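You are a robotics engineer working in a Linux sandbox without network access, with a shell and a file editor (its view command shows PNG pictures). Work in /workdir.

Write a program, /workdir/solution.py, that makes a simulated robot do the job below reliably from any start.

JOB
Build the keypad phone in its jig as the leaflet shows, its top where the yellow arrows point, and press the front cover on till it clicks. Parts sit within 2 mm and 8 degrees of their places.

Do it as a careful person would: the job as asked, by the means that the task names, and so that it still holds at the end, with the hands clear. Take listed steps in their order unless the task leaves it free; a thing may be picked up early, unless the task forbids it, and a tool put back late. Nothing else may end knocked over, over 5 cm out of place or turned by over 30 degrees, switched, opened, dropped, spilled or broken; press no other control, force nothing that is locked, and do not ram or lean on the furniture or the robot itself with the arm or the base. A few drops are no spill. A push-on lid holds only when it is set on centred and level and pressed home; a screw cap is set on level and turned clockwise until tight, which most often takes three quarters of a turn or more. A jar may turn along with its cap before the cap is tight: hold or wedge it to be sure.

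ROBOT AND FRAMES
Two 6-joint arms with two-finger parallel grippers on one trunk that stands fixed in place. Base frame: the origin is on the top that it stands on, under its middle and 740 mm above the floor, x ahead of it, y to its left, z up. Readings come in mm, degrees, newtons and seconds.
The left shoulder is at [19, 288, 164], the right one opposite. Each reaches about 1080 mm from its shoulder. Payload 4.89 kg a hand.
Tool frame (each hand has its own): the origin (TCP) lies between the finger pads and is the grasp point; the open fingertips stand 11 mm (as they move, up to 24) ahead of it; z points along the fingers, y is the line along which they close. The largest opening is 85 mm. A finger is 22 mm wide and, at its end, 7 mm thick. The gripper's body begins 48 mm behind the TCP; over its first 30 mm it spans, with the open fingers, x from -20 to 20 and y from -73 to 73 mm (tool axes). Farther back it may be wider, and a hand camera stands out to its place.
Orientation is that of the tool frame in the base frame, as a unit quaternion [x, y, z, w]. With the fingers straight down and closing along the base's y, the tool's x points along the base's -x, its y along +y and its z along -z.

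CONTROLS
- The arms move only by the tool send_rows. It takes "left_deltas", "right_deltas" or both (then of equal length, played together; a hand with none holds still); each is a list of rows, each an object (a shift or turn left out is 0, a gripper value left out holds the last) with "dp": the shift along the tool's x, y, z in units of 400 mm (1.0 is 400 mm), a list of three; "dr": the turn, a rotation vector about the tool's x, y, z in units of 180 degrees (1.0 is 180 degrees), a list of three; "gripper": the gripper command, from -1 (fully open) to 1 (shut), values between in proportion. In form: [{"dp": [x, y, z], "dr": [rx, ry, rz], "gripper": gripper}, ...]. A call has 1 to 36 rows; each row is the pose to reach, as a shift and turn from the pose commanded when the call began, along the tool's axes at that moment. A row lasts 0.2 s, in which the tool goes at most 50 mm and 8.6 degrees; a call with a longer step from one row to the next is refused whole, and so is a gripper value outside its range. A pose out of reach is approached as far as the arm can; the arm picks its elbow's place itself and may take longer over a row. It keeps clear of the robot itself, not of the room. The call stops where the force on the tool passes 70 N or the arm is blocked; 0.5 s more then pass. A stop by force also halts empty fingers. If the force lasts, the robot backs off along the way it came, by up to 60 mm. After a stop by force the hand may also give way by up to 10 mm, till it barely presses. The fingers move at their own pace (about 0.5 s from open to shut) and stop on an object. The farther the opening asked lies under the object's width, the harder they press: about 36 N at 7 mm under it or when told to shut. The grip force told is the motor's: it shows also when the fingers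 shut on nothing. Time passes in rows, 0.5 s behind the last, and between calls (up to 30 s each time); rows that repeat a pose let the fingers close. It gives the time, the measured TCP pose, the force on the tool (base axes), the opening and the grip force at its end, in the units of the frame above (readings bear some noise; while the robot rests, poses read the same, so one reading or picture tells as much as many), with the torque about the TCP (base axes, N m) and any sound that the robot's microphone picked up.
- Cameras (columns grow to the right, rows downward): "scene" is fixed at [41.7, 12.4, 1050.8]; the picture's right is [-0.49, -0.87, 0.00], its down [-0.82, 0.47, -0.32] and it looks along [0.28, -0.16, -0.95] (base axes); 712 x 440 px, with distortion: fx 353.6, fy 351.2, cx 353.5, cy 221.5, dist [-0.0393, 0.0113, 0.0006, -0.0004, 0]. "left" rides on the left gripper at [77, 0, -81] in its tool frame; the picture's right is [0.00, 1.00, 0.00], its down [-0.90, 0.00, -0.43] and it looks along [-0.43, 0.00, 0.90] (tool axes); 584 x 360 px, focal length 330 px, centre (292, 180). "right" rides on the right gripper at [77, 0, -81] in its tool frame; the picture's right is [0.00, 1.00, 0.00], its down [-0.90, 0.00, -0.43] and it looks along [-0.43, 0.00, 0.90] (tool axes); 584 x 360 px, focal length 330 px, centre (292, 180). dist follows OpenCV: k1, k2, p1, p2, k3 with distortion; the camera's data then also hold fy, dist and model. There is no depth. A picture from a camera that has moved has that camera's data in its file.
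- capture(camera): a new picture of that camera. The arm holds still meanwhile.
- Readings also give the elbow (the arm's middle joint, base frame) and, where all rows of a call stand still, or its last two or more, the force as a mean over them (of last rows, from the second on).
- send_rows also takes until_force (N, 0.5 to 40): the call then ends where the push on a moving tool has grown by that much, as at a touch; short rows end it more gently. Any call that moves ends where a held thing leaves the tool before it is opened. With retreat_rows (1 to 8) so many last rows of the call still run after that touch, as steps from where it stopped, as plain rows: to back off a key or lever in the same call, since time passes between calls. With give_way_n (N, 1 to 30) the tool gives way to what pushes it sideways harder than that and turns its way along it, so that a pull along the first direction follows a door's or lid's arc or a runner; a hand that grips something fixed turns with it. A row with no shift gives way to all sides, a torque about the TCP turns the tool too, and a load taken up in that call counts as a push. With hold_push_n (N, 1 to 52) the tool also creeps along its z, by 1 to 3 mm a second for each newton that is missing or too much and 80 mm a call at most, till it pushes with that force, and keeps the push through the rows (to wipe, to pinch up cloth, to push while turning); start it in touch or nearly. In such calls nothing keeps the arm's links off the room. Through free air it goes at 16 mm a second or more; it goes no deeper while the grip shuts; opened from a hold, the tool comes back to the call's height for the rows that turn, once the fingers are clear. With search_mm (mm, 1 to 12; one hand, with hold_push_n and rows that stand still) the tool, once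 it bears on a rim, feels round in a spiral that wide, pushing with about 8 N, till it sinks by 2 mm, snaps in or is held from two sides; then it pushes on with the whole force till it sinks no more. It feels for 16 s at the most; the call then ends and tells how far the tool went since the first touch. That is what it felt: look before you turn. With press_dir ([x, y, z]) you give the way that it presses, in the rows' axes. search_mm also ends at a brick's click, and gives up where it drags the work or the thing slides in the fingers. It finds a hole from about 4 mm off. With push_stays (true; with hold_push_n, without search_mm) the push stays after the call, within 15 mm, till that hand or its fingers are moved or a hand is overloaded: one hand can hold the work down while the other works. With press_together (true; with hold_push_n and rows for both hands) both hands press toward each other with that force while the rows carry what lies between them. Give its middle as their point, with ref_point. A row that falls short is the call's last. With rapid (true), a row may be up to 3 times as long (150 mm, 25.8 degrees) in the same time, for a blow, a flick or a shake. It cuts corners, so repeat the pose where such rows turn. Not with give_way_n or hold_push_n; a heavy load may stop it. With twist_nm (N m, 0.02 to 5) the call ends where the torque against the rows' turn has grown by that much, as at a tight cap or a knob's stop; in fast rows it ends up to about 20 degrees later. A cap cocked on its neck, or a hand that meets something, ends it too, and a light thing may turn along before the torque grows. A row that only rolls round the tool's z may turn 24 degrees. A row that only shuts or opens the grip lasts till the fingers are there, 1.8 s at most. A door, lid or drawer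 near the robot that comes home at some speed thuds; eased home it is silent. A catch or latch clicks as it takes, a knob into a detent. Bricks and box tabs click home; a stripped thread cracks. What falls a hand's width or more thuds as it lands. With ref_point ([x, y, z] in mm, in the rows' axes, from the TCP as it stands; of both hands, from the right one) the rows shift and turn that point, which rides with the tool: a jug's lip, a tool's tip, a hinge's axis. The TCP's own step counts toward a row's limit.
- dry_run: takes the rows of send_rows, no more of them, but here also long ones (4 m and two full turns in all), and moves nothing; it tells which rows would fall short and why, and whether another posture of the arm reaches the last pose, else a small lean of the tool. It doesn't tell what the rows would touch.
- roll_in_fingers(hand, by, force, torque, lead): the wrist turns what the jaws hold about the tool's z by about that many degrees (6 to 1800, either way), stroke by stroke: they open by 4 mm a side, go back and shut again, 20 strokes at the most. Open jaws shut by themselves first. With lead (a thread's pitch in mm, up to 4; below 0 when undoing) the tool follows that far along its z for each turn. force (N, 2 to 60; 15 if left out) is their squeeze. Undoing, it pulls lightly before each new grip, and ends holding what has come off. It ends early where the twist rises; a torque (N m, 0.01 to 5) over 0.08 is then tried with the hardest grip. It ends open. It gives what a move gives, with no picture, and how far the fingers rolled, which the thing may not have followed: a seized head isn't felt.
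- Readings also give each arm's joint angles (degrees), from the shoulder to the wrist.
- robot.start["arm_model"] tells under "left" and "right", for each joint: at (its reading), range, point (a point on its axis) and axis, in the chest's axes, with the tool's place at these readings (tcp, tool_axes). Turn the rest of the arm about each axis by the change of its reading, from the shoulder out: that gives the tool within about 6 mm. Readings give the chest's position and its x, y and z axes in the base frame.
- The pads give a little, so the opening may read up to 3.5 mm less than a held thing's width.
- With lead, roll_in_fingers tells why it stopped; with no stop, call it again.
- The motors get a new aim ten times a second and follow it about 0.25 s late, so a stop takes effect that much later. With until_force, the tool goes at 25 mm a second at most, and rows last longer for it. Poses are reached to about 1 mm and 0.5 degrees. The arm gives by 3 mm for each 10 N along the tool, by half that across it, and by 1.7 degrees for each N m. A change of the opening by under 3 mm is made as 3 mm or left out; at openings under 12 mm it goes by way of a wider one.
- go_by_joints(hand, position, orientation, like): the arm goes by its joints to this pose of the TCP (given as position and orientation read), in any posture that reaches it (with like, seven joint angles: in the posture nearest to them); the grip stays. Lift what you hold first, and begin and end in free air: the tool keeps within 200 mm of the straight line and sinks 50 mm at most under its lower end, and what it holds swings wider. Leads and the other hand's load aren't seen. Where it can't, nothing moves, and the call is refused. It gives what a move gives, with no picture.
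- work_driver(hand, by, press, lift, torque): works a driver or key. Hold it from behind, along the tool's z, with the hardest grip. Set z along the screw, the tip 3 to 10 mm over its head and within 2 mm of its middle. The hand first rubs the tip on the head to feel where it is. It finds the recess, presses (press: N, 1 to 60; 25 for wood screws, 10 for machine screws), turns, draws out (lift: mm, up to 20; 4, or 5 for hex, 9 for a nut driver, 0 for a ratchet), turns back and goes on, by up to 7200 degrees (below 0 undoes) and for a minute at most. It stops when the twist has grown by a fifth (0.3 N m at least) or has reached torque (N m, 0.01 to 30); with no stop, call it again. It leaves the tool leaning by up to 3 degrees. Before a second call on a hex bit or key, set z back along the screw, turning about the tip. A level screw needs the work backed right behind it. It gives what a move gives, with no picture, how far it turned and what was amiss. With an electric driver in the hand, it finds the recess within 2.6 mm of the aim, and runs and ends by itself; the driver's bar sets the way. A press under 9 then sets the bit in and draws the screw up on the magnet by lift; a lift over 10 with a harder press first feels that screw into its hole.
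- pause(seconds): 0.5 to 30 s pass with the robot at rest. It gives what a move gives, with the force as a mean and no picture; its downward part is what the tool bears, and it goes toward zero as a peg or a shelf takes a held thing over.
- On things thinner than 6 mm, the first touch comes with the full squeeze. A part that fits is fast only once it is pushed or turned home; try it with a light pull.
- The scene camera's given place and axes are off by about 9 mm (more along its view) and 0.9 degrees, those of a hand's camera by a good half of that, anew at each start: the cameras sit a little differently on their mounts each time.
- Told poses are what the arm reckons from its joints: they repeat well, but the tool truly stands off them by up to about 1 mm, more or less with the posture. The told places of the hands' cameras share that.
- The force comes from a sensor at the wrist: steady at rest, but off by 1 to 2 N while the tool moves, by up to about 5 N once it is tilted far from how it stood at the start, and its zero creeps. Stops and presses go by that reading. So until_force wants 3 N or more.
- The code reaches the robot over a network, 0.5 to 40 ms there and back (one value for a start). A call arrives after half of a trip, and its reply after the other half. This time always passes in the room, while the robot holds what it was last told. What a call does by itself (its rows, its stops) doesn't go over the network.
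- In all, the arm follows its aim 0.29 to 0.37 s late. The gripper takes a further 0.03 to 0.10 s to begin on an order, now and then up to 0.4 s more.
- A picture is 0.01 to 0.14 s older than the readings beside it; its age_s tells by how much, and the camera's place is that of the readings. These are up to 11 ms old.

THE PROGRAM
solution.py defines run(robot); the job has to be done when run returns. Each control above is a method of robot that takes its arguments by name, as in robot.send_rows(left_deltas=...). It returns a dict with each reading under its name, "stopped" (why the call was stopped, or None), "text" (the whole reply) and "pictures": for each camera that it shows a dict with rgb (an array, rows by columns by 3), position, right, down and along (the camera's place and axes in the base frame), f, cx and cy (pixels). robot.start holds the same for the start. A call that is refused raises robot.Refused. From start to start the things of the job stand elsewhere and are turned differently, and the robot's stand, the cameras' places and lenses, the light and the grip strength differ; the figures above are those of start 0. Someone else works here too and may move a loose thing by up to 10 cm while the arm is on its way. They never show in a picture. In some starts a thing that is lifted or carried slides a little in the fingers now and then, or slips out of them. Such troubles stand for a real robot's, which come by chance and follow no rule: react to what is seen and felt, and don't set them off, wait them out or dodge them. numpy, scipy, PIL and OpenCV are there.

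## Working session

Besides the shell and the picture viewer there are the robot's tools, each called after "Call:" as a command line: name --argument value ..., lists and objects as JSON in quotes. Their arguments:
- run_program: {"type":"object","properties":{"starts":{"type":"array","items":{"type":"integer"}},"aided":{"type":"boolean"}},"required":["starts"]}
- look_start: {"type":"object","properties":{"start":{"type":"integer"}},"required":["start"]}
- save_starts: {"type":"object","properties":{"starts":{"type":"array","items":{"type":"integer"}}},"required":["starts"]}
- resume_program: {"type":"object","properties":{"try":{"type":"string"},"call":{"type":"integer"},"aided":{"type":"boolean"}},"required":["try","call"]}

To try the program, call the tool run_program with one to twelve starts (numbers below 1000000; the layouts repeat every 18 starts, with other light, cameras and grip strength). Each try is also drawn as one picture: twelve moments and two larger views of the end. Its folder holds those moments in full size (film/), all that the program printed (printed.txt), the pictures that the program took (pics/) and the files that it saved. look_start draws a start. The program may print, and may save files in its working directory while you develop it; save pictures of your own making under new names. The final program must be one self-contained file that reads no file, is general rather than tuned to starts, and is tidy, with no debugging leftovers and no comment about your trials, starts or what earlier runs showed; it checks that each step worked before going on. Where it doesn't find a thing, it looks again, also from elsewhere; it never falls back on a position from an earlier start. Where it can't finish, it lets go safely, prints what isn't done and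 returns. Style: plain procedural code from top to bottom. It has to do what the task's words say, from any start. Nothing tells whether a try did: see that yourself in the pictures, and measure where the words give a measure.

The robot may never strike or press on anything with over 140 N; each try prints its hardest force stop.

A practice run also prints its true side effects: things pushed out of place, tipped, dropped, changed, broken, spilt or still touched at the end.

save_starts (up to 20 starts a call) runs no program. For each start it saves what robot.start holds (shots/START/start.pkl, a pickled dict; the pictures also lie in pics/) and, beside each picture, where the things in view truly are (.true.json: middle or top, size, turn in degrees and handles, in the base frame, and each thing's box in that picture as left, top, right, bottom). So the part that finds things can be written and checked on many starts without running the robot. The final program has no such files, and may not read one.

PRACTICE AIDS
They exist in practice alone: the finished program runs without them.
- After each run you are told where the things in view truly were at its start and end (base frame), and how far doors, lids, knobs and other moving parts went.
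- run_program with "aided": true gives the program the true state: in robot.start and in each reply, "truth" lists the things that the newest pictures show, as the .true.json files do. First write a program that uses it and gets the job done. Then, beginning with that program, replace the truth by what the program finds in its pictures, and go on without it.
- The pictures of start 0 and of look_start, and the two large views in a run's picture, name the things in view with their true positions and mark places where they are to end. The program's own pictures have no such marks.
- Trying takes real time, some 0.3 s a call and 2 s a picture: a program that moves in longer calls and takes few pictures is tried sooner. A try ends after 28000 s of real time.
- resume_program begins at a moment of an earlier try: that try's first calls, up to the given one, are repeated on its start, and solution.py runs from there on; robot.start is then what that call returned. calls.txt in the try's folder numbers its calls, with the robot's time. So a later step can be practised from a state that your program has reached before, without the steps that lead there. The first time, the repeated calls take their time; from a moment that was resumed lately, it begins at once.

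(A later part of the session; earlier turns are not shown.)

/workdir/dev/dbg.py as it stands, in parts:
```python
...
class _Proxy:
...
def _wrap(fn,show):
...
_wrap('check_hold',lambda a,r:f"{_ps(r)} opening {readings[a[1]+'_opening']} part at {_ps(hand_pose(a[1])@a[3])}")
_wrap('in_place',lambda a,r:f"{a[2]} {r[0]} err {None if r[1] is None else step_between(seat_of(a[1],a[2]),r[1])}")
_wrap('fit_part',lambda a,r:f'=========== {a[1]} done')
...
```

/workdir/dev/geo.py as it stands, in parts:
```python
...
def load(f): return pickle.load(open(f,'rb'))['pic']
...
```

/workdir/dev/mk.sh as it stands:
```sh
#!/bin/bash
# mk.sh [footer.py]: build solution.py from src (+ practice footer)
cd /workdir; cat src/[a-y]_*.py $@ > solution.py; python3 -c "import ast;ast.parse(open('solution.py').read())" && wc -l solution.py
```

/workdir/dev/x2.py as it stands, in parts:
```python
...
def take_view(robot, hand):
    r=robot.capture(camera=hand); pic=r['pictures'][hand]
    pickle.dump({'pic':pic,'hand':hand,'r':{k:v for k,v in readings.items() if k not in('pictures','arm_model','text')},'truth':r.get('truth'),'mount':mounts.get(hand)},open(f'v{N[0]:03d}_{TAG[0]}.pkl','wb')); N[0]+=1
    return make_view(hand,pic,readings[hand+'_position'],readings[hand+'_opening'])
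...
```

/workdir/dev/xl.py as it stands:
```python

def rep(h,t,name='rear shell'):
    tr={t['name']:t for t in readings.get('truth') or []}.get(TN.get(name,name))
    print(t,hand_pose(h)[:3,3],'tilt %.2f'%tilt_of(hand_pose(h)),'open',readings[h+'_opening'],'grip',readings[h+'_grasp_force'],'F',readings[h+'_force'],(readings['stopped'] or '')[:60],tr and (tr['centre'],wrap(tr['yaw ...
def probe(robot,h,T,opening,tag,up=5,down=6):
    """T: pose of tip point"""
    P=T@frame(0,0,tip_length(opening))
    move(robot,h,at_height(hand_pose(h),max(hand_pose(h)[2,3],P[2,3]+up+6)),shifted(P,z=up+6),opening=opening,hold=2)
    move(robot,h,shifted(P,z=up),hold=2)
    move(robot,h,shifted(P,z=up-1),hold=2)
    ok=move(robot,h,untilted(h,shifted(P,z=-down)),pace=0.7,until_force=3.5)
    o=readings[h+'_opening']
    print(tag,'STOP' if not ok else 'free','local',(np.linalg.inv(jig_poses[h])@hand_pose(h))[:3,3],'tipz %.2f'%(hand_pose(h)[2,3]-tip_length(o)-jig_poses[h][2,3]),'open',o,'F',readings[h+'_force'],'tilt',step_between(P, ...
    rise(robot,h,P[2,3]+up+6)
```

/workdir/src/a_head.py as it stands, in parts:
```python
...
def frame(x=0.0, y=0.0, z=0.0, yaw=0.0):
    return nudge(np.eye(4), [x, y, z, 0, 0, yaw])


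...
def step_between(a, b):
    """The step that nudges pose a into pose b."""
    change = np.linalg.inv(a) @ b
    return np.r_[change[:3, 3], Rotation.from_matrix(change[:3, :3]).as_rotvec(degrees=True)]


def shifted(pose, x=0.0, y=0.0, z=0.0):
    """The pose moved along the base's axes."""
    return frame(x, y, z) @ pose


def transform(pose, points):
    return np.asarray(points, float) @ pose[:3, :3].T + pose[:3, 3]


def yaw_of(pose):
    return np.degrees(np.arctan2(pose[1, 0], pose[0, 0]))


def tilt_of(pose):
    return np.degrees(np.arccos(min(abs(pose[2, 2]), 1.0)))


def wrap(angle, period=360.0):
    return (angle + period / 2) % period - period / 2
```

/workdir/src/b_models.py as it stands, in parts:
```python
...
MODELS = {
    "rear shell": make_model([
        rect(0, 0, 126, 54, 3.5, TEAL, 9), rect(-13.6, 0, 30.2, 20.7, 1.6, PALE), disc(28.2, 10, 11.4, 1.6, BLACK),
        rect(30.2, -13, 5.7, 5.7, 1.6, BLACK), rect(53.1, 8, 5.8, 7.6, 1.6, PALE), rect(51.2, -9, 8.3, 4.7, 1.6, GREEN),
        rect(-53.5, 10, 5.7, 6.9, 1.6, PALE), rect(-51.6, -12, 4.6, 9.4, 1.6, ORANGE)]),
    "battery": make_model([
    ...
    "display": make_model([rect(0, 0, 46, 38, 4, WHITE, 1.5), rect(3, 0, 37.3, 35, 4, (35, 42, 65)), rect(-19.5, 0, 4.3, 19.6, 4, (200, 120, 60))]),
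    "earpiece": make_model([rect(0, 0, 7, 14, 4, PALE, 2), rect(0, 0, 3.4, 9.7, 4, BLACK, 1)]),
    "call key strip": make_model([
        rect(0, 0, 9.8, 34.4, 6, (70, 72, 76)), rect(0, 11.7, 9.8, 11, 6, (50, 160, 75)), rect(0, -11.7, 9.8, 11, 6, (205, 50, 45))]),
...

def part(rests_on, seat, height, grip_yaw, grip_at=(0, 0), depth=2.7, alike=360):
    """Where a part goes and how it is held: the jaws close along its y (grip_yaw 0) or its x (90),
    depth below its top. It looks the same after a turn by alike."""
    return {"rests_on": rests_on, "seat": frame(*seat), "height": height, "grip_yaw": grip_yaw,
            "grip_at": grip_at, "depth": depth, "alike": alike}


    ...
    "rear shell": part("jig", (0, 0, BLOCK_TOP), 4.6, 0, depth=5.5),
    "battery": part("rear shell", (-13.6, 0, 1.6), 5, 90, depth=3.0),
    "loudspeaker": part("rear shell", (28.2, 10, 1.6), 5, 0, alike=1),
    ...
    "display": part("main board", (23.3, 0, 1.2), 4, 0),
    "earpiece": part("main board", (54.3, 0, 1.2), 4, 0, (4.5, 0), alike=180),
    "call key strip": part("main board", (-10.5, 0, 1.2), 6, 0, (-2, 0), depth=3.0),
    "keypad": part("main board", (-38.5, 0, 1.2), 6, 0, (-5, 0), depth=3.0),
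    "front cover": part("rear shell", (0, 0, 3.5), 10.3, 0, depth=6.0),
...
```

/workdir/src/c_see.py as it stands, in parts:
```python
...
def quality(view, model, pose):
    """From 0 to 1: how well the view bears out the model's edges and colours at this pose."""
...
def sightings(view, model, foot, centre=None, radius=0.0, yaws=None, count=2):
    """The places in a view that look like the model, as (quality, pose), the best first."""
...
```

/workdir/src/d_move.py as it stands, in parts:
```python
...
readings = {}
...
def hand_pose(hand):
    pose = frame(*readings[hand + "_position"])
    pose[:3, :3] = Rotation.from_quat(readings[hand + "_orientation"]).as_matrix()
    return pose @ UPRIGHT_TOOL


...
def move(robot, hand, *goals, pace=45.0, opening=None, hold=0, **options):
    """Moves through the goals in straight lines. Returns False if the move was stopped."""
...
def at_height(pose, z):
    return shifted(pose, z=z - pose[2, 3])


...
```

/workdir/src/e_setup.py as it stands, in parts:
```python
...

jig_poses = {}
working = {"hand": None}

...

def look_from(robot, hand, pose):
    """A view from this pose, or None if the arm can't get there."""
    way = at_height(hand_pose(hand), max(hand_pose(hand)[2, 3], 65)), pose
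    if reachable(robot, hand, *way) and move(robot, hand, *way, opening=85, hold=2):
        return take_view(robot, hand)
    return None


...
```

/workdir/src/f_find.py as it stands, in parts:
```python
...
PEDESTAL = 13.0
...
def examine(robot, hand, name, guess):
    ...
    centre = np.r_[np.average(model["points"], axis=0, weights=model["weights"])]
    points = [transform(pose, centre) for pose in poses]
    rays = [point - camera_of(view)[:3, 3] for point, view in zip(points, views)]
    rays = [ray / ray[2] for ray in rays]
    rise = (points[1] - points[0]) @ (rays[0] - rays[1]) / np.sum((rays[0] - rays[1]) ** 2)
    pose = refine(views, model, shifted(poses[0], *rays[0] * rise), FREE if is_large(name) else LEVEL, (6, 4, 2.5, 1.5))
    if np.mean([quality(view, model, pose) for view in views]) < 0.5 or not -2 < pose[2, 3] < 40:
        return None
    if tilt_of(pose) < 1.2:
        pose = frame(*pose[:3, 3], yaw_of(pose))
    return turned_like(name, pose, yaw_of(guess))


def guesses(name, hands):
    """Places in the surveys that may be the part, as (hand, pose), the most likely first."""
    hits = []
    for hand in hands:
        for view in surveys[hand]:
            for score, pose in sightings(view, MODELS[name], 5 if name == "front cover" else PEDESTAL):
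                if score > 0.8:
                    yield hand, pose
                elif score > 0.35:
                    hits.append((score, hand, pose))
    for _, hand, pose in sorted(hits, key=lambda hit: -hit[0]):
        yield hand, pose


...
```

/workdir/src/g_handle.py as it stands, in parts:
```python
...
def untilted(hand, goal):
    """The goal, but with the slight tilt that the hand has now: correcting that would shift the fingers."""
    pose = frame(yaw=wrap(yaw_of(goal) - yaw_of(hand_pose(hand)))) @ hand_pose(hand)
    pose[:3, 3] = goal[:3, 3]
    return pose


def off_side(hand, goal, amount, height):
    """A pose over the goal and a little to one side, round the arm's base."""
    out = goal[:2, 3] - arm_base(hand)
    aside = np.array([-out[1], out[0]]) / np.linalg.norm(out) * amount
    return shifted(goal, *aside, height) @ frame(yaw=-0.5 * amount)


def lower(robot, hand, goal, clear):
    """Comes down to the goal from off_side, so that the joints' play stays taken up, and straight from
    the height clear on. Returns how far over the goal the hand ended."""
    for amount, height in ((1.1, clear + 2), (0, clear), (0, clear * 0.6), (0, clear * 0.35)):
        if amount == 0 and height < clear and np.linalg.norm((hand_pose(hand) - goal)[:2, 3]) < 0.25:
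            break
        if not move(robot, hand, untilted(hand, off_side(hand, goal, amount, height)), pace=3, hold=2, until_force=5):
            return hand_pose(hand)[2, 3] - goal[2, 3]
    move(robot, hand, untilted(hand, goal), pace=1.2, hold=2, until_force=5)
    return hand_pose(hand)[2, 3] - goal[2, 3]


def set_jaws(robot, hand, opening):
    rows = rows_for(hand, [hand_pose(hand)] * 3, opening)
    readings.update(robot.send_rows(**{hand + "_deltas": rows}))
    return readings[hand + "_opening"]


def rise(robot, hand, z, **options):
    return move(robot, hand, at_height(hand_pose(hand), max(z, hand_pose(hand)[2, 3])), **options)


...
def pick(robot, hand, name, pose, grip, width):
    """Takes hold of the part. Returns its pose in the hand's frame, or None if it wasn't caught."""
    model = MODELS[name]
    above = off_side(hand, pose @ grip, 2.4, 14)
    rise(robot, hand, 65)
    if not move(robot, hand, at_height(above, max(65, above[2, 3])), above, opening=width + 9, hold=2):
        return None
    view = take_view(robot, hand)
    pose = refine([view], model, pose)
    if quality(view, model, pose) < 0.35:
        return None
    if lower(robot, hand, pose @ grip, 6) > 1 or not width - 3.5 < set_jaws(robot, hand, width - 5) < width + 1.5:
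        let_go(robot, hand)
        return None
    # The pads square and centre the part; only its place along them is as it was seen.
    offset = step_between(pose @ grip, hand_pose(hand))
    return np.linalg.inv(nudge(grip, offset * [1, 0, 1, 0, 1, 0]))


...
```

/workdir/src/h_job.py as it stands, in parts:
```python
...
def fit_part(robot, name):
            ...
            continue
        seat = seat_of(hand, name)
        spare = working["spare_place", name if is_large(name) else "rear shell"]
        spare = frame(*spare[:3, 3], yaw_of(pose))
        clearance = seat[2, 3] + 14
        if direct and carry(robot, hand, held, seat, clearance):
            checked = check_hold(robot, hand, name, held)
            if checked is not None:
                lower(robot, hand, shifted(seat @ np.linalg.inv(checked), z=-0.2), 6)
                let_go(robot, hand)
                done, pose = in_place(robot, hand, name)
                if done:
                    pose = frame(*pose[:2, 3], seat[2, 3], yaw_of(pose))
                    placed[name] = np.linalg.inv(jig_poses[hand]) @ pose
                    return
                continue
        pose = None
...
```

View /workdir/pics/g1.png

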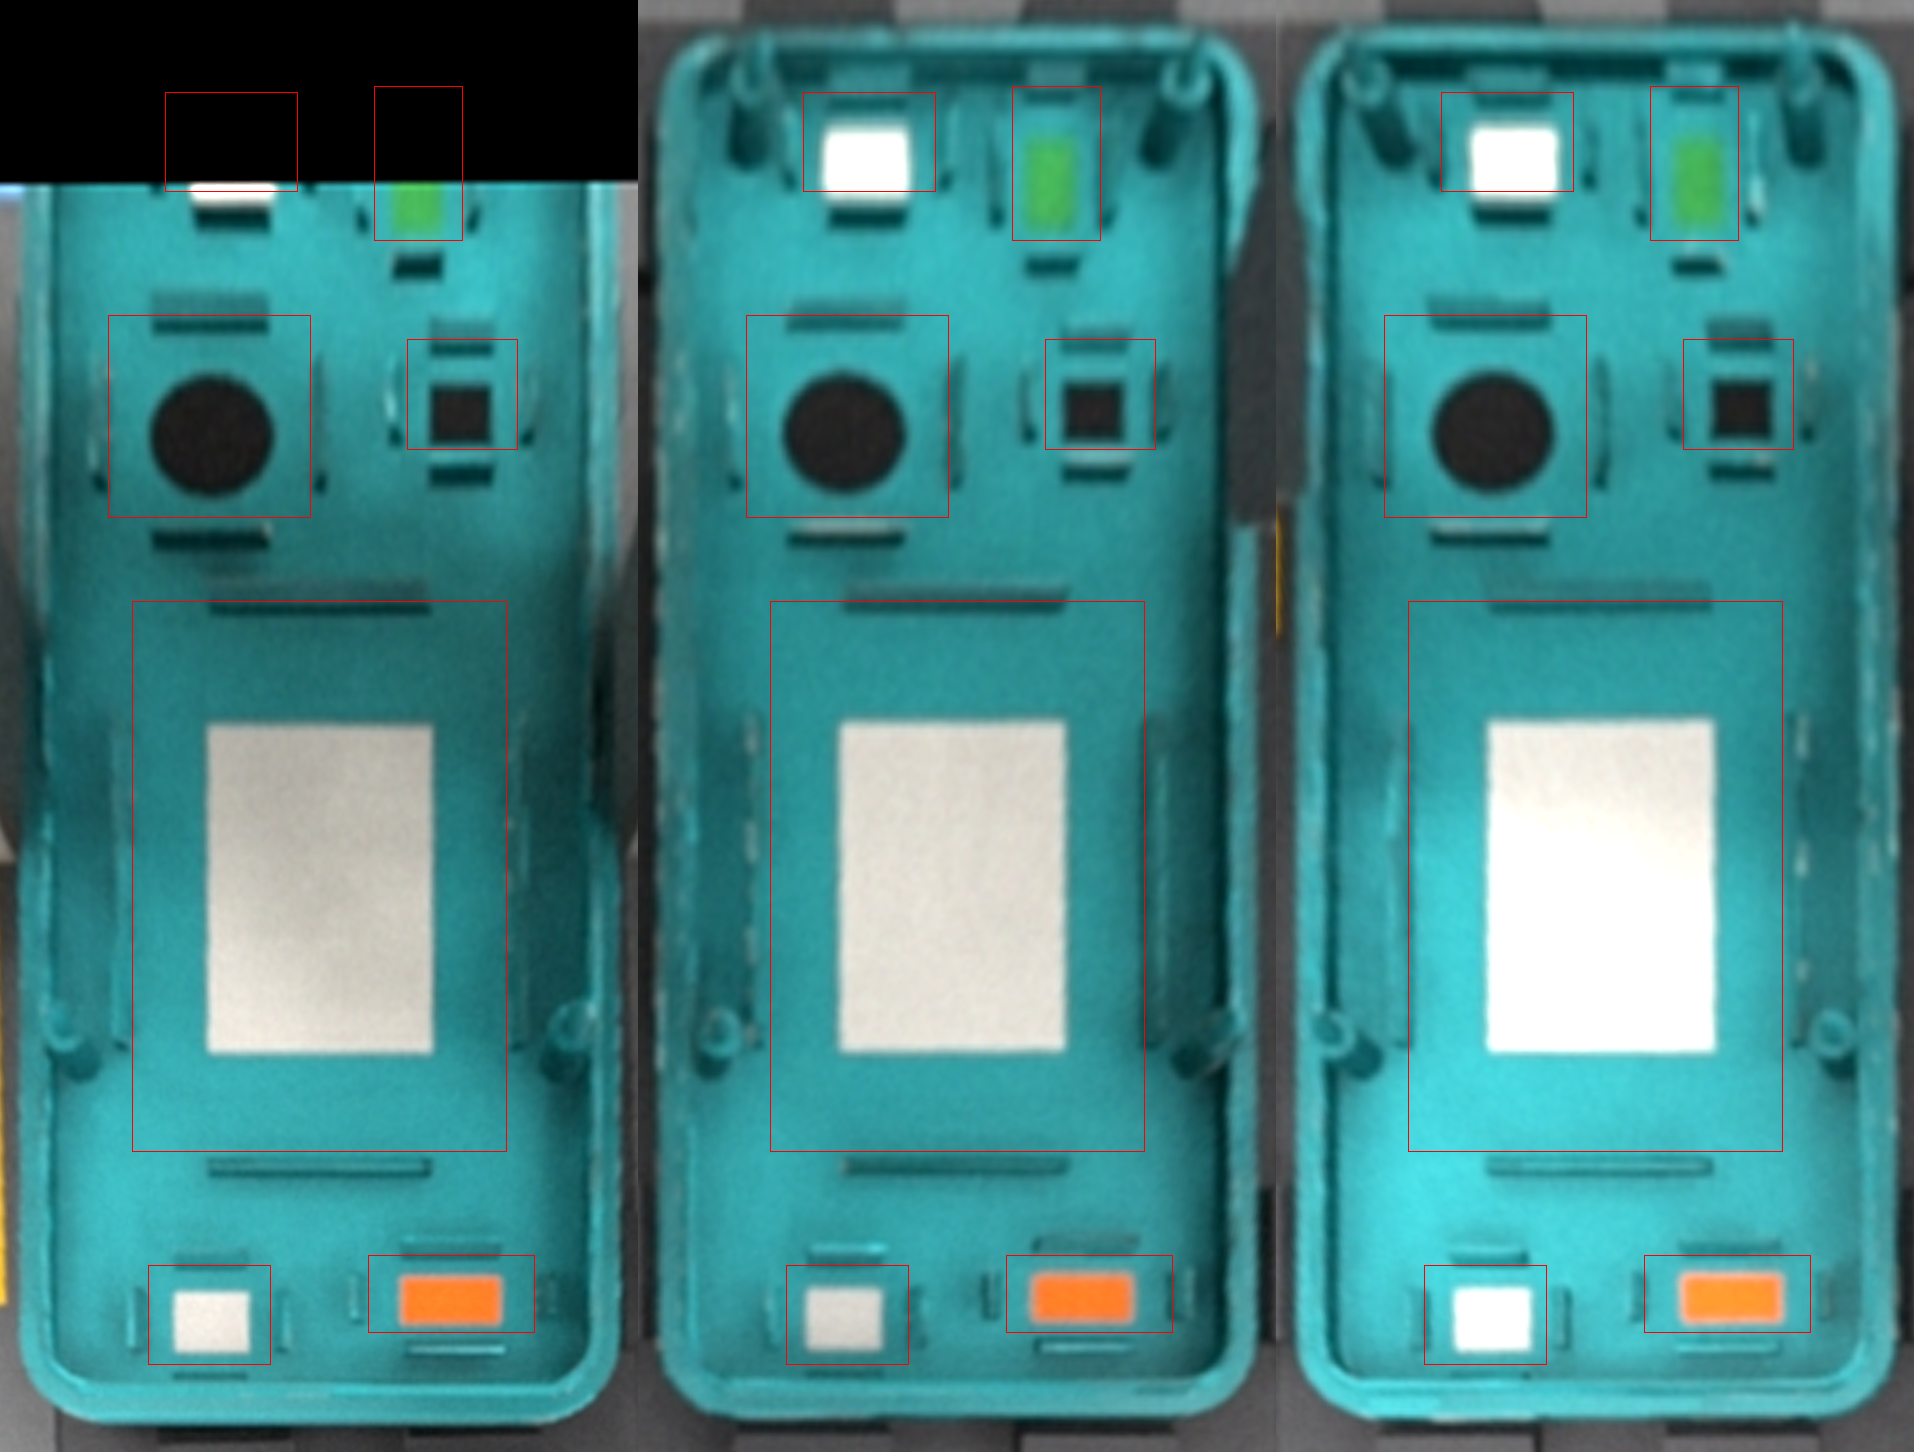

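```bash
cd /workdir && cat > dev/x3.py <<'E'

def lat(h,goal): return np.linalg.norm((hand_pose(h)-goal)[:2,3])
def vert(robot,h,goal,pace): move(robot,h,at_height(hand_pose(h),goal[2,3]),pace=pace,hold=2,until_force=5)
def vA(robot,h,goal): _lower(robot,h,goal,6)
def vB(robot,h,goal):
    for i in range(5):
        move(robot,h,untilted(h,off_side(h,goal,1.5,9)),untilted(h,shifted(goal,z=5)),hold=2)
        if lat(h,goal)<0.3: break
    vert(robot,h,goal,1.5)
def vC(robot,h,goal):
    for i in range(6):
        move(robot,h,untilted(h,shifted(goal,z=9)),untilted(h,shifted(goal,z=5)),hold=2)
        if lat(h,goal)<0.3: break
    vert(robot,h,goal,1.5)
def vD(robot,h,goal):
    for i in range(6):
        aim=untilted(h,goal) if i==0 else shifted(hand_pose(h),*((goal-hand_pose(h))[:3,3]*[.6,.6,1]))
        move(robot,h,shifted(aim,z=9),shifted(aim,z=5),hold=2)
        if lat(h,goal)<0.3: break
    vert(robot,h,goal,6)
def run(robot):
    robot=_Proxy(robot)
    readings.update(robot.start); h='right'
    rise(robot,h,120,opening=30)
    rng=np.random.default_rng(0)
    for f in (vA,vB,vC,vD):
        E=[]; n=_CALLS[0]
        for j in range(14):
            goal=frame(*rng.uniform([260,-110,100],[380,200,102]),90*(j%2))
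            move(robot,h,shifted(goal,z=25),off_side(h,goal,2.4,14),hold=2)
            f(robot,h,goal); E.append([*(hand_pose(h)-goal)[:3,3],wrap(yaw_of(hand_pose(h))-yaw_of(goal))])
        E=np.array(E); print(f.__name__,'mean',E.mean(0),'sd',E.std(0),'max',abs(E).max(0),'calls',(_CALLS[0]-n)/14-1)
E
(echo "_lower=lower"; cat dev/dbg.py) > /tmp/dbg2.py; dev/mk.sh /tmp/dbg2.py dev/xl.py dev/x3.py
```

```text
965 solution.py
```

Call:
resume_program --try "015_start0" --call 139

```text
start 0: the program ran to its end; ended at 739 s after 331 calls; force stops 0; side effects: none; picture: runs/018_start0/film.png
truly, at the start (base frame, mm): rear shell middle [263.0, 45.0, 19.0], turned -83.0 degrees; flat battery middle [213.0, 211.0, 16.0], turned -83.0 degrees; round loudspeaker middle [275.0, 243.0, 16.0], turned -83.0 degrees; main board middle [254.0, 125.0, 14.0], turned -83.0 degrees; display middle [245.0, -350.0, 15.0], turned -94.0 degrees; call key strip middle [241.0, -411.0, 16.0], turned -94.0 degrees; number keypad middle [320.0, -355.0, 16.0], turned -94.0 degrees; front cover middle [285.0, -272.0, 10.0], turned -94.0 degrees; leaflet middle [590.0, -148.0, 133.0], turned -89.0 degrees; parts board middle [277.0, 138.0, 7.0], turned -83.0 degrees
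truly, at the end (base frame, mm): rear shell middle [322.0, -100.0, 28.0], turned -90.0 degrees; flat battery middle [213.0, 211.0, 16.0], turned -83.0 degrees; round loudspeaker middle [275.0, 243.0, 16.0], turned -83.0 degrees; vibration motor middle [334.0, 250.0, 16.0], turned -83.0 degrees; main board middle [254.0, 125.0, 14.0], turned -83.0 degrees; display middle [245.0, -350.0, 15.0], turned -94.0 degrees; call key strip middle [241.0, -411.0, 16.0], turned -94.0 degrees; number keypad middle [320.0, -355.0, 16.0], turned -94.0 degrees; front cover middle [285.0, -272.0, 10.0], turned -94.0 degrees; parts board middle [277.0, 138.0, 7.0], turned -83.0 degrees; leaflet middle [590.0, -148.0, 133.0], turned -89.0 degrees; parts board middle [301.0, -335.0, 7.0], turned -94.0 degrees
vA mean [ 0.03 -0.09  0.14 -0.13] sd [0.3  0.39 0.51 0.15] max [0.59 1.04 0.94 0.34] calls 4.285714285714286
vB mean [ 0.03  0.11 -0.04 -0.11] sd [0.27 0.29 0.44 0.18] max [0.56 0.58 0.73 0.34] calls 3.7857142857142856
vC mean [ 0.22  0.12  0.14 -0.08] sd [0.26 0.3  0.31 0.16] max [0.67 0.63 0.84 0.34] calls 5.571428571428571
vD mean [ 0.04  0.12 -0.08 -0.22] sd [0.32 0.33 0.3  0.09] max [0.74 0.68 0.64 0.34] calls 5.928571428571429
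```

```bash
cd /workdir && python3 - <<'E'
import json,glob,numpy as np
for s in range(18):
    T={}
    for f in glob.glob(f'shots/{s}/**/*.true.json',recursive=True):
        d=json.load(open(f)); d=d if isinstance(d,list) else d.get('things') or list(d.values())[0]
        for t in d: T.setdefault(t['name']+(str(t['centre'][1]>0) if t['name']=='parts board' else ''),t)
    L=T.get('leaflet'); J=[t for n,t in T.items() if 'jig' in n]
    print(s,'leaf',L and (L['centre'],L['yaw'],L['size']),'jig',J and J[0]['centre'],'boards',[(t['centre'][:2],t['yaw']) for n,t in T.items() if 'parts board' in n],[n for n in T if n not in('leaflet','rear shell','flat battery','round loudspeaker','main board','display','call key strip','number keypad','front cover','earpiece','torch lamp','headphone socket','charging socket','vibration motor','square camera') and 'parts board' not in n][:4])
print([t for n,t in T.items() if 'parts board' in n])
E
```

```text
0 leaf ([590.0, -148.0, 133.0], -89.0, [420.0, 193.0, 265.0]) jig [] boards [([277.0, 138.0], -83.0)] []
1 leaf ([548.0, 18.0, 133.0], -91.0, [420.0, 193.0, 265.0]) jig [] boards [([295.0, -251.0], -99.0)] []
2 leaf ([567.0, -58.0, 133.0], -96.0, [420.0, 193.0, 265.0]) jig [] boards [([285.0, -315.0], -83.0)] []
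3 leaf ([585.0, -29.0, 133.0], -99.0, [420.0, 193.0, 265.0]) jig [] boards [([241.0, -192.0], -97.0)] []
4 leaf ([543.0, -141.0, 133.0], -93.0, [420.0, 193.0, 265.0]) jig [] boards [([252.0, -267.0], -111.0)] []
5 leaf ([571.0, -69.0, 133.0], -91.0, [420.0, 193.0, 265.0]) jig [] boards [([282.0, -255.0], -90.0)] []
6 leaf ([583.0, -147.0, 133.0], -95.0, [420.0, 193.0, 265.0]) jig [] boards [([309.0, -319.0], -72.0)] []
7 leaf ([510.0, -180.0, 133.0], -93.0, [420.0, 193.0, 265.0]) jig [] boards [([240.0, 192.0], -65.0)] []
8 leaf ([581.0, -203.0, 133.0], -90.0, [420.0, 193.0, 265.0]) jig [] boards [([278.0, -285.0], -103.0), ([326.0, 113.0], -91.0)] []
9 leaf ([479.0, 104.0, 133.0], -84.0, [420.0, 193.0, 265.0]) jig [] boards [] []
10 leaf ([576.0, 14.0, 133.0], -96.0, [420.0, 193.0, 265.0]) jig [] boards [] []
11 leaf ([592.0, -65.0, 133.0], -80.0, [420.0, 193.0, 265.0]) jig [] boards [([329.0, -247.0], -88.0)] []
12 leaf ([613.0, -24.0, 133.0], -86.0, [420.0, 193.0, 265.0]) jig [] boards [([329.0, 161.0], -96.0), ([335.0, -348.0], -74.0)] []
13 leaf ([576.0, -104.0, 133.0], -105.0, [420.0, 193.0, 265.0]) jig [] boards [([266.0, -326.0], -80.0)] []
14 leaf ([603.0, -146.0, 133.0], -84.0, [420.0, 193.0, 265.0]) jig [] boards [] []
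15 leaf ([539.0, 68.0, 133.0], -88.0, [420.0, 193.0, 265.0]) jig [] boards [] []
16 leaf ([581.0, 8.0, 133.0], -80.0, [420.0, 193.0, 265.0]) jig [] boards [([292.0, 147.0], -91.0)] []
17 leaf ([579.0, 28.0, 133.0], -90.0, [420.0, 193.0, 265.0]) jig [] boards [([299.0, 221.0], -115.0)] []
[{'name': 'parts board', 'centre': [299.0, 221.0, 7.0], 'size': [260.0, 200.0, 13.0], 'yaw': -115.0, 'tilt': 0, 'foot_top_z': [0.0, 13.0], 'box': [205, 249, 346, 388]}]
```

View /workdir/runs/015_start0/film.png

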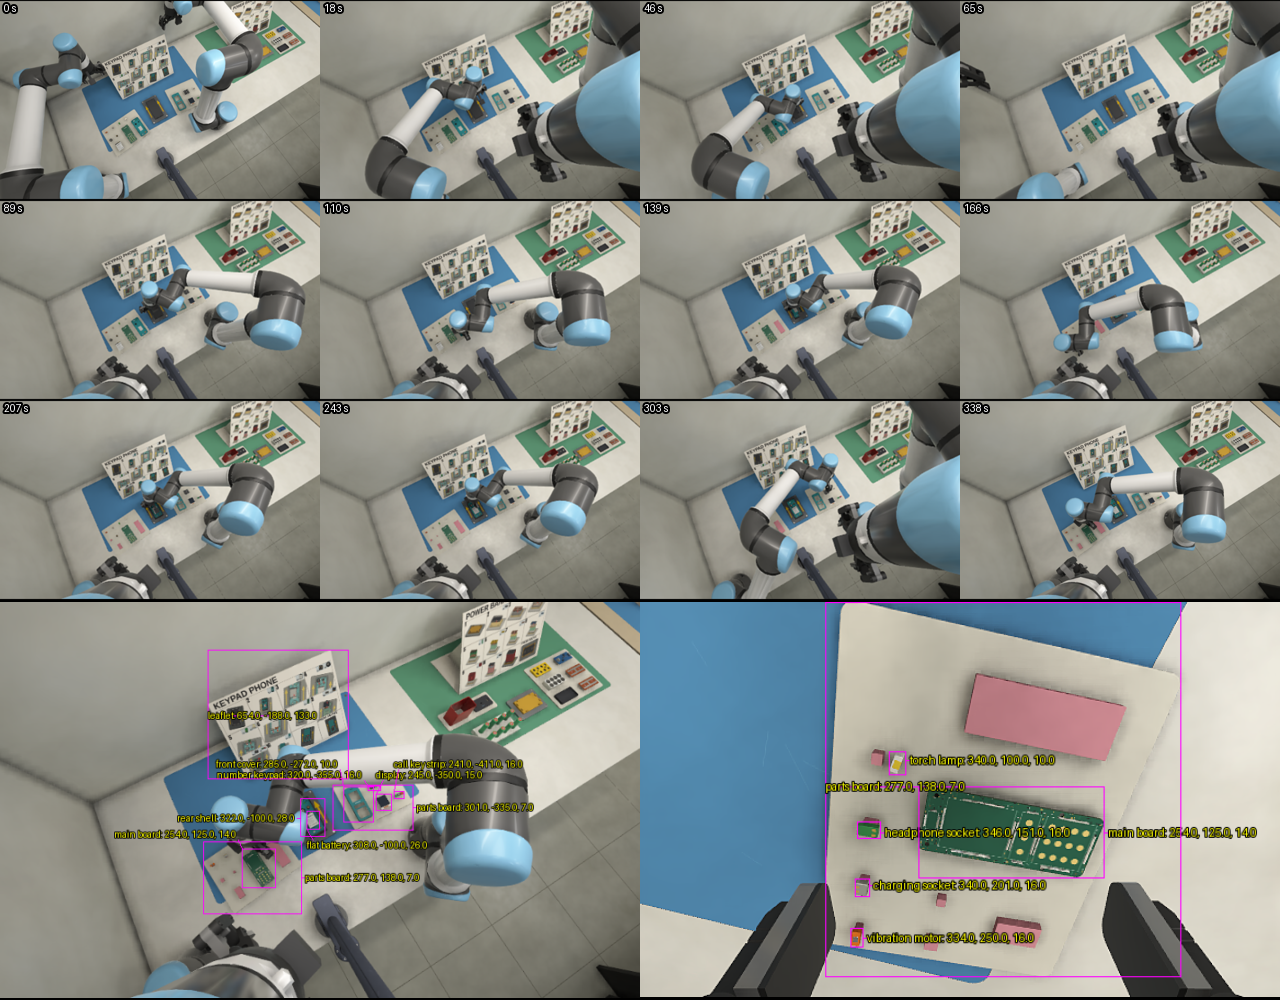

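```bash
cd /workdir && python3 - <<'EOF'
def sub(f,a,b):
    s=open(f).read(); assert a in s,(f,a); open(f,'w').write(s.replace(a,b))
sub('src/b_models.py','depth=2.7, alike','depth=3.4, alike')
sub('src/b_models.py','5, 90, depth=3.0)','5, 90)')
sub('src/b_models.py','4, 0),\n    "earpiece"','4, 0, depth=3.1),\n    "earpiece"')
sub('src/b_models.py','(4.5, 0), alike=180','(4.5, 0), depth=3.1, alike=180')
sub('src/b_models.py','(-2, 0), depth=3.0','(-2, 0)')
sub('src/b_models.py','(-5, 0), depth=3.0','(-5, 0)')
s=open('src/g_handle.py').read()
a=s.index('def lower('); b=s.index('def set_jaws')
s=s[:a]+'''def lower(robot, hand, goal, clear):
    """Lines the hand up at the height clear over the goal, always from off_side so that the joints' play
    stays taken up, then comes straight down. Returns how far over the goal the hand ended."""
    for _ in range(5):
        way = off_side(hand, goal, 1.5, clear + 4), shifted(goal, z=clear)
        if not move(robot, hand, *[untilted(hand, pose) for pose in way], hold=2, until_force=5):
            return hand_pose(hand)[2, 3] - goal[2, 3]
        if np.linalg.norm((hand_pose(hand) - goal)[:2, 3]) < 0.3:
            break
    move(robot, hand, at_height(hand_pose(hand), goal[2, 3]), pace=3, hold=2, until_force=5)
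    return hand_pose(hand)[2, 3] - goal[2, 3]


'''+s[b:]
open('src/g_handle.py','w').write(s)
sub('src/g_handle.py','''    if lower(robot, hand, pose @ grip, 6) > 1 or not width - 3.5 < set_jaws(robot, hand, width - 5) < width + 1.5:''',
'''    if lower(robot, hand, pose @ grip, 5) > 1.2 or abs(set_jaws(robot, hand, width - 5) - width) > 2 or readings["stopped"]:''')
sub('src/h_job.py','z=-0.2), 6)','z=-0.2), 5)')
sub('src/e_setup.py','''def look_from(robot, hand, pose):
    """A view from this pose, or None if the arm can't get there."""
    way = at_height(hand_pose(hand), max(hand_pose(hand)[2, 3], 65)), pose
    if reachable''','''def near_leaflet(pose):
    """Whether the open hand at this pose reaches into the space behind the jig, where the leaflet leans."""
    corners = transform(pose, [(x, side * y, z) for side in (-1, 1) for x, y, z in HAND_CORNERS])
    return any((corners[:, 0] - 0.45 * corners[:, 2] > jig[0, 3] + 110).any() for jig in jig_poses.values())


def look_from(robot, hand, pose):
    """A view from this pose, or None if the arm can't get there."""
    way = at_height(hand_pose(hand), max(hand_pose(hand)[2, 3], 65)), pose
    if not near_leaflet(pose) and reachable''')
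sub('src/e_setup.py','jig_poses = {}\n','HAND_CORNERS = (11, 50, -11), (-11, 50, -11), (20, 73, 48), (-20, 73, 48), (-100, 25, 70)\njig_poses = {}\n')
sub('src/f_find.py','''    if tilt_of(pose) < 1.2:
        pose = frame(*pose[:3, 3], yaw_of(pose))
''','''    if tilt_of(pose) < 1.2:
        pose = frame(*pose[:3, 3], yaw_of(pose))
''')
sub('src/f_find.py','''            for score, pose in sightings(view, MODELS[name], 5 if name == "front cover" else PEDESTAL):
                if score > 0.8:''','''            for score, pose in sightings(view, MODELS[name], 5 if name == "front cover" else PEDESTAL):
                if pose[0, 3] > jig_poses[hand][0, 3] + 130:
                    continue
                if score > 0.8:''')
sub('src/g_handle.py','''    view = take_view(robot, hand)
    pose = refine([view], model, pose)
''','''    view = take_view(robot, hand)
    over_pedestal = pose[2, 3] - jig_poses[hand][2, 3] - PEDESTAL
    if 0 < over_pedestal < 1.5:
        pose = shifted(pose, z=-over_pedestal)
    height = pose[2, 3]
    pose = refine([view], model, pose)
''')
sub('src/g_handle.py','''    height = pose[2, 3]\n''','')
EOF
grep -n "def check_hold" -A12 src/g_handle.py | head -5
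python3 - <<'EOF'
s=open('/workdir/dev/dbg.py').read()
s=s.replace("_wrap('in_place'","""_refine=refine
def refine(views,model,pose,*a,**k):
    r=_refine(views,model,pose,*a,**k)
    if _TAG[0].startswith(('check_hold','pick')):
        d=(np.linalg.inv(views[0]['pose'])@r-np.linalg.inv(views[0]['pose'])@pose)[:3,3]
        print('      refine: hand-frame shift',d[:2],'yaw %.1f'%step_between(pose,r)[5],'q %.2f'%quality(views[0],model,r))
    return r
_wrap('in_place'""")
open('/workdir/dev/dbg.py','w').write(s)
EOF
dev/mk.sh dev/dbg.py
```

```text
94:def check_hold(robot, hand, name, held):
95-    """The part's pose in the hand's frame as a new view shows it, or None if it has slid or is gone."""
96-    view = take_view(robot, hand)
97-    expected = view["pose"] @ held
98-    pose = refine([view], MODELS[name], expected)
938 solution.py
```

Call:
run_program --starts '[0]' --aided true

```text
start 0: the program ran to its end; ended at 488 s after 454 calls; force stops 0; side effects: none; picture: runs/019_start0/film.png
truly, at the start (base frame, mm): rear shell middle [263.0, 45.0, 19.0], turned -83.0 degrees; flat battery middle [213.0, 211.0, 16.0], turned -83.0 degrees; round loudspeaker middle [275.0, 243.0, 16.0], turned -83.0 degrees; main board middle [254.0, 125.0, 14.0], turned -83.0 degrees; display middle [245.0, -350.0, 15.0], turned -94.0 degrees; call key strip middle [241.0, -411.0, 16.0], turned -94.0 degrees; number keypad middle [320.0, -355.0, 16.0], turned -94.0 degrees; front cover middle [285.0, -272.0, 10.0], turned -94.0 degrees; leaflet middle [590.0, -148.0, 133.0], turned -89.0 degrees; parts board middle [277.0, 138.0, 7.0], turned -83.0 degrees
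truly, at the end (base frame, mm): rear shell middle [322.0, -100.0, 28.0], turned -90.0 degrees; torch lamp middle [263.0, 45.0, 16.0], turned -85.0 degrees; headphone socket middle [346.0, 151.0, 16.0], turned -83.0 degrees; charging socket middle [340.0, 201.0, 16.0], turned -83.0 degrees; vibration motor middle [334.0, 250.0, 16.0], turned -83.0 degrees; main board middle [254.0, 125.0, 14.0], turned -83.0 degrees; display middle [245.0, -350.0, 15.0], turned -94.0 degrees; earpiece middle [316.0, -416.0, 15.0], turned -94.0 degrees; call key strip middle [241.0, -411.0, 16.0], turned -94.0 degrees; number keypad middle [320.0, -355.0, 16.0], turned -94.0 degrees; front cover middle [285.0, -272.0, 10.0], turned -94.0 degrees; parts board middle [277.0, 138.0, 7.0], turned -83.0 degrees; leaflet middle [590.0, -148.0, 133.0], turned -89.0 degrees; parts board middle [301.0, -335.0, 7.0], turned -94.0 degrees
 27.4  TRUE [263.0, 45.0, 16.0] 6 t0 z[13.0, 18.0]
      refine: hand-frame shift [-0.08  0.35] yaw -4.9 q 0.17
[383 v78] check_hold None opening 8.8 part at <372.78 -90.29 36.41 | -1.0 t0.2>  TRUE [373.0, -90.0, 39.0] -1 t0 z[36.0, 42.0]
      ! call 388 {'stopped': 'stopped in row 3 (right hand): the force on the tool changed by as much as '} ([263.1  42.6  39.2]) [[0.6, -0.4, 0.2]]
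[388 v79] lower err [0.45 0.09 3.52] yaw 0.13 F [0.6, -0.4, 0.2] 
[396 v79] examine torch guess <262.39 45.34 12.68 | 5.4 t0.0> -> <262.66 45.64 12.78 | 4.6 t0.0>  TRUE [263.0, 46.0, 16.0] 5 t0 z[13.0, 18.0]
[397 v81] choose_grip (<0.00 -3.00 25.98 | 90.0 t0.0>, 9.00, True) 
      refine: hand-frame shift [-0.11  0.12] yaw 0.2 q 0.85
[406 v82] lower err [ 0.2  -0.14  0.24] yaw 0.15 F [0.5, 0.2, -0.5] 
[407 v81] pick <3.15 0.00 -26.22 | -90.0 t0.0> opening 9.1 f 26.1  TRUE [263.0, 46.0, 16.0] 5 t0 z[13.0, 18.0]
      refine: hand-frame shift [0.15 0.4 ] yaw 1.5 q 0.24
[410 v82] check_hold None opening 9.1 part at <372.56 -90.79 37.96 | -1.1 t0.3>  TRUE [373.0, -91.0, 41.0] -1 t0 z[38.0, 44.0]
      ! call 415 {'stopped': 'stopped in row 4 (right hand): the force on the tool changed by as much as '} ([262.9  42.5  39.1]) [[0.4, -0.1, 0.6]]
[415 v83] lower err [0.26 0.31 3.2 ] yaw 0.42 F [0.4, -0.1, 0.6] 
[423 v83] examine torch guess <262.39 45.34 12.68 | 4.6 t0.0> -> <262.46 45.04 13.41 | 4.8 t0.0>  TRUE [263.0, 45.0, 16.0] 5 t0 z[13.0, 18.0]
[424 v85] choose_grip (<0.00 -3.00 25.98 | 90.0 t0.0>, 9.00, True) 
      refine: hand-frame shift [0.25 0.02] yaw -0.6 q 0.84
[433 v86] lower err [0.36 0.3  0.32] yaw 0.08 F [0.5, -0.6, -0.2] 
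[434 v85] pick <2.80 0.00 -26.29 | -90.0 t0.2> opening 8.8 f 26.1  TRUE [263.0, 45.0, 16.0] 5 t0 z[13.0, 18.0]
      refine: hand-frame shift [-0.03  0.3 ] yaw -3.6 q 0.24
[437 v86] check_hold None opening 8.8 part at <372.27 -89.90 37.41 | -1.0 t0.2>  TRUE [373.0, -90.0, 40.0] -1 t1 z[37.0, 43.0]
      ! call 445 {'stopped': 'stopped in row 3 (right hand): the force on the tool changed by as much as '} ([262.6  42.4  39.4]) [[0.2, 0.2, 0.3]]
[445 v87] lower err [-0.01 -0.22  3.42] yaw 0.41 F [0.2, 0.2, 0.3] 
[453 v87] examine torch guess <262.39 45.34 12.68 | 4.8 t0.0> -> <262.30 45.18 13.36 | 4.4 t0.0>  TRUE [263.0, 45.0, 16.0] 5 t0 z[13.0, 18.0]
Not finished: the torch could not be seated. Still to be fitted: ['torch', 'headphone socket', 'charging socket', 'motor', 'main board', 'display', 'earpiece', 'call key strip', 'keypad', 'front cover']
```

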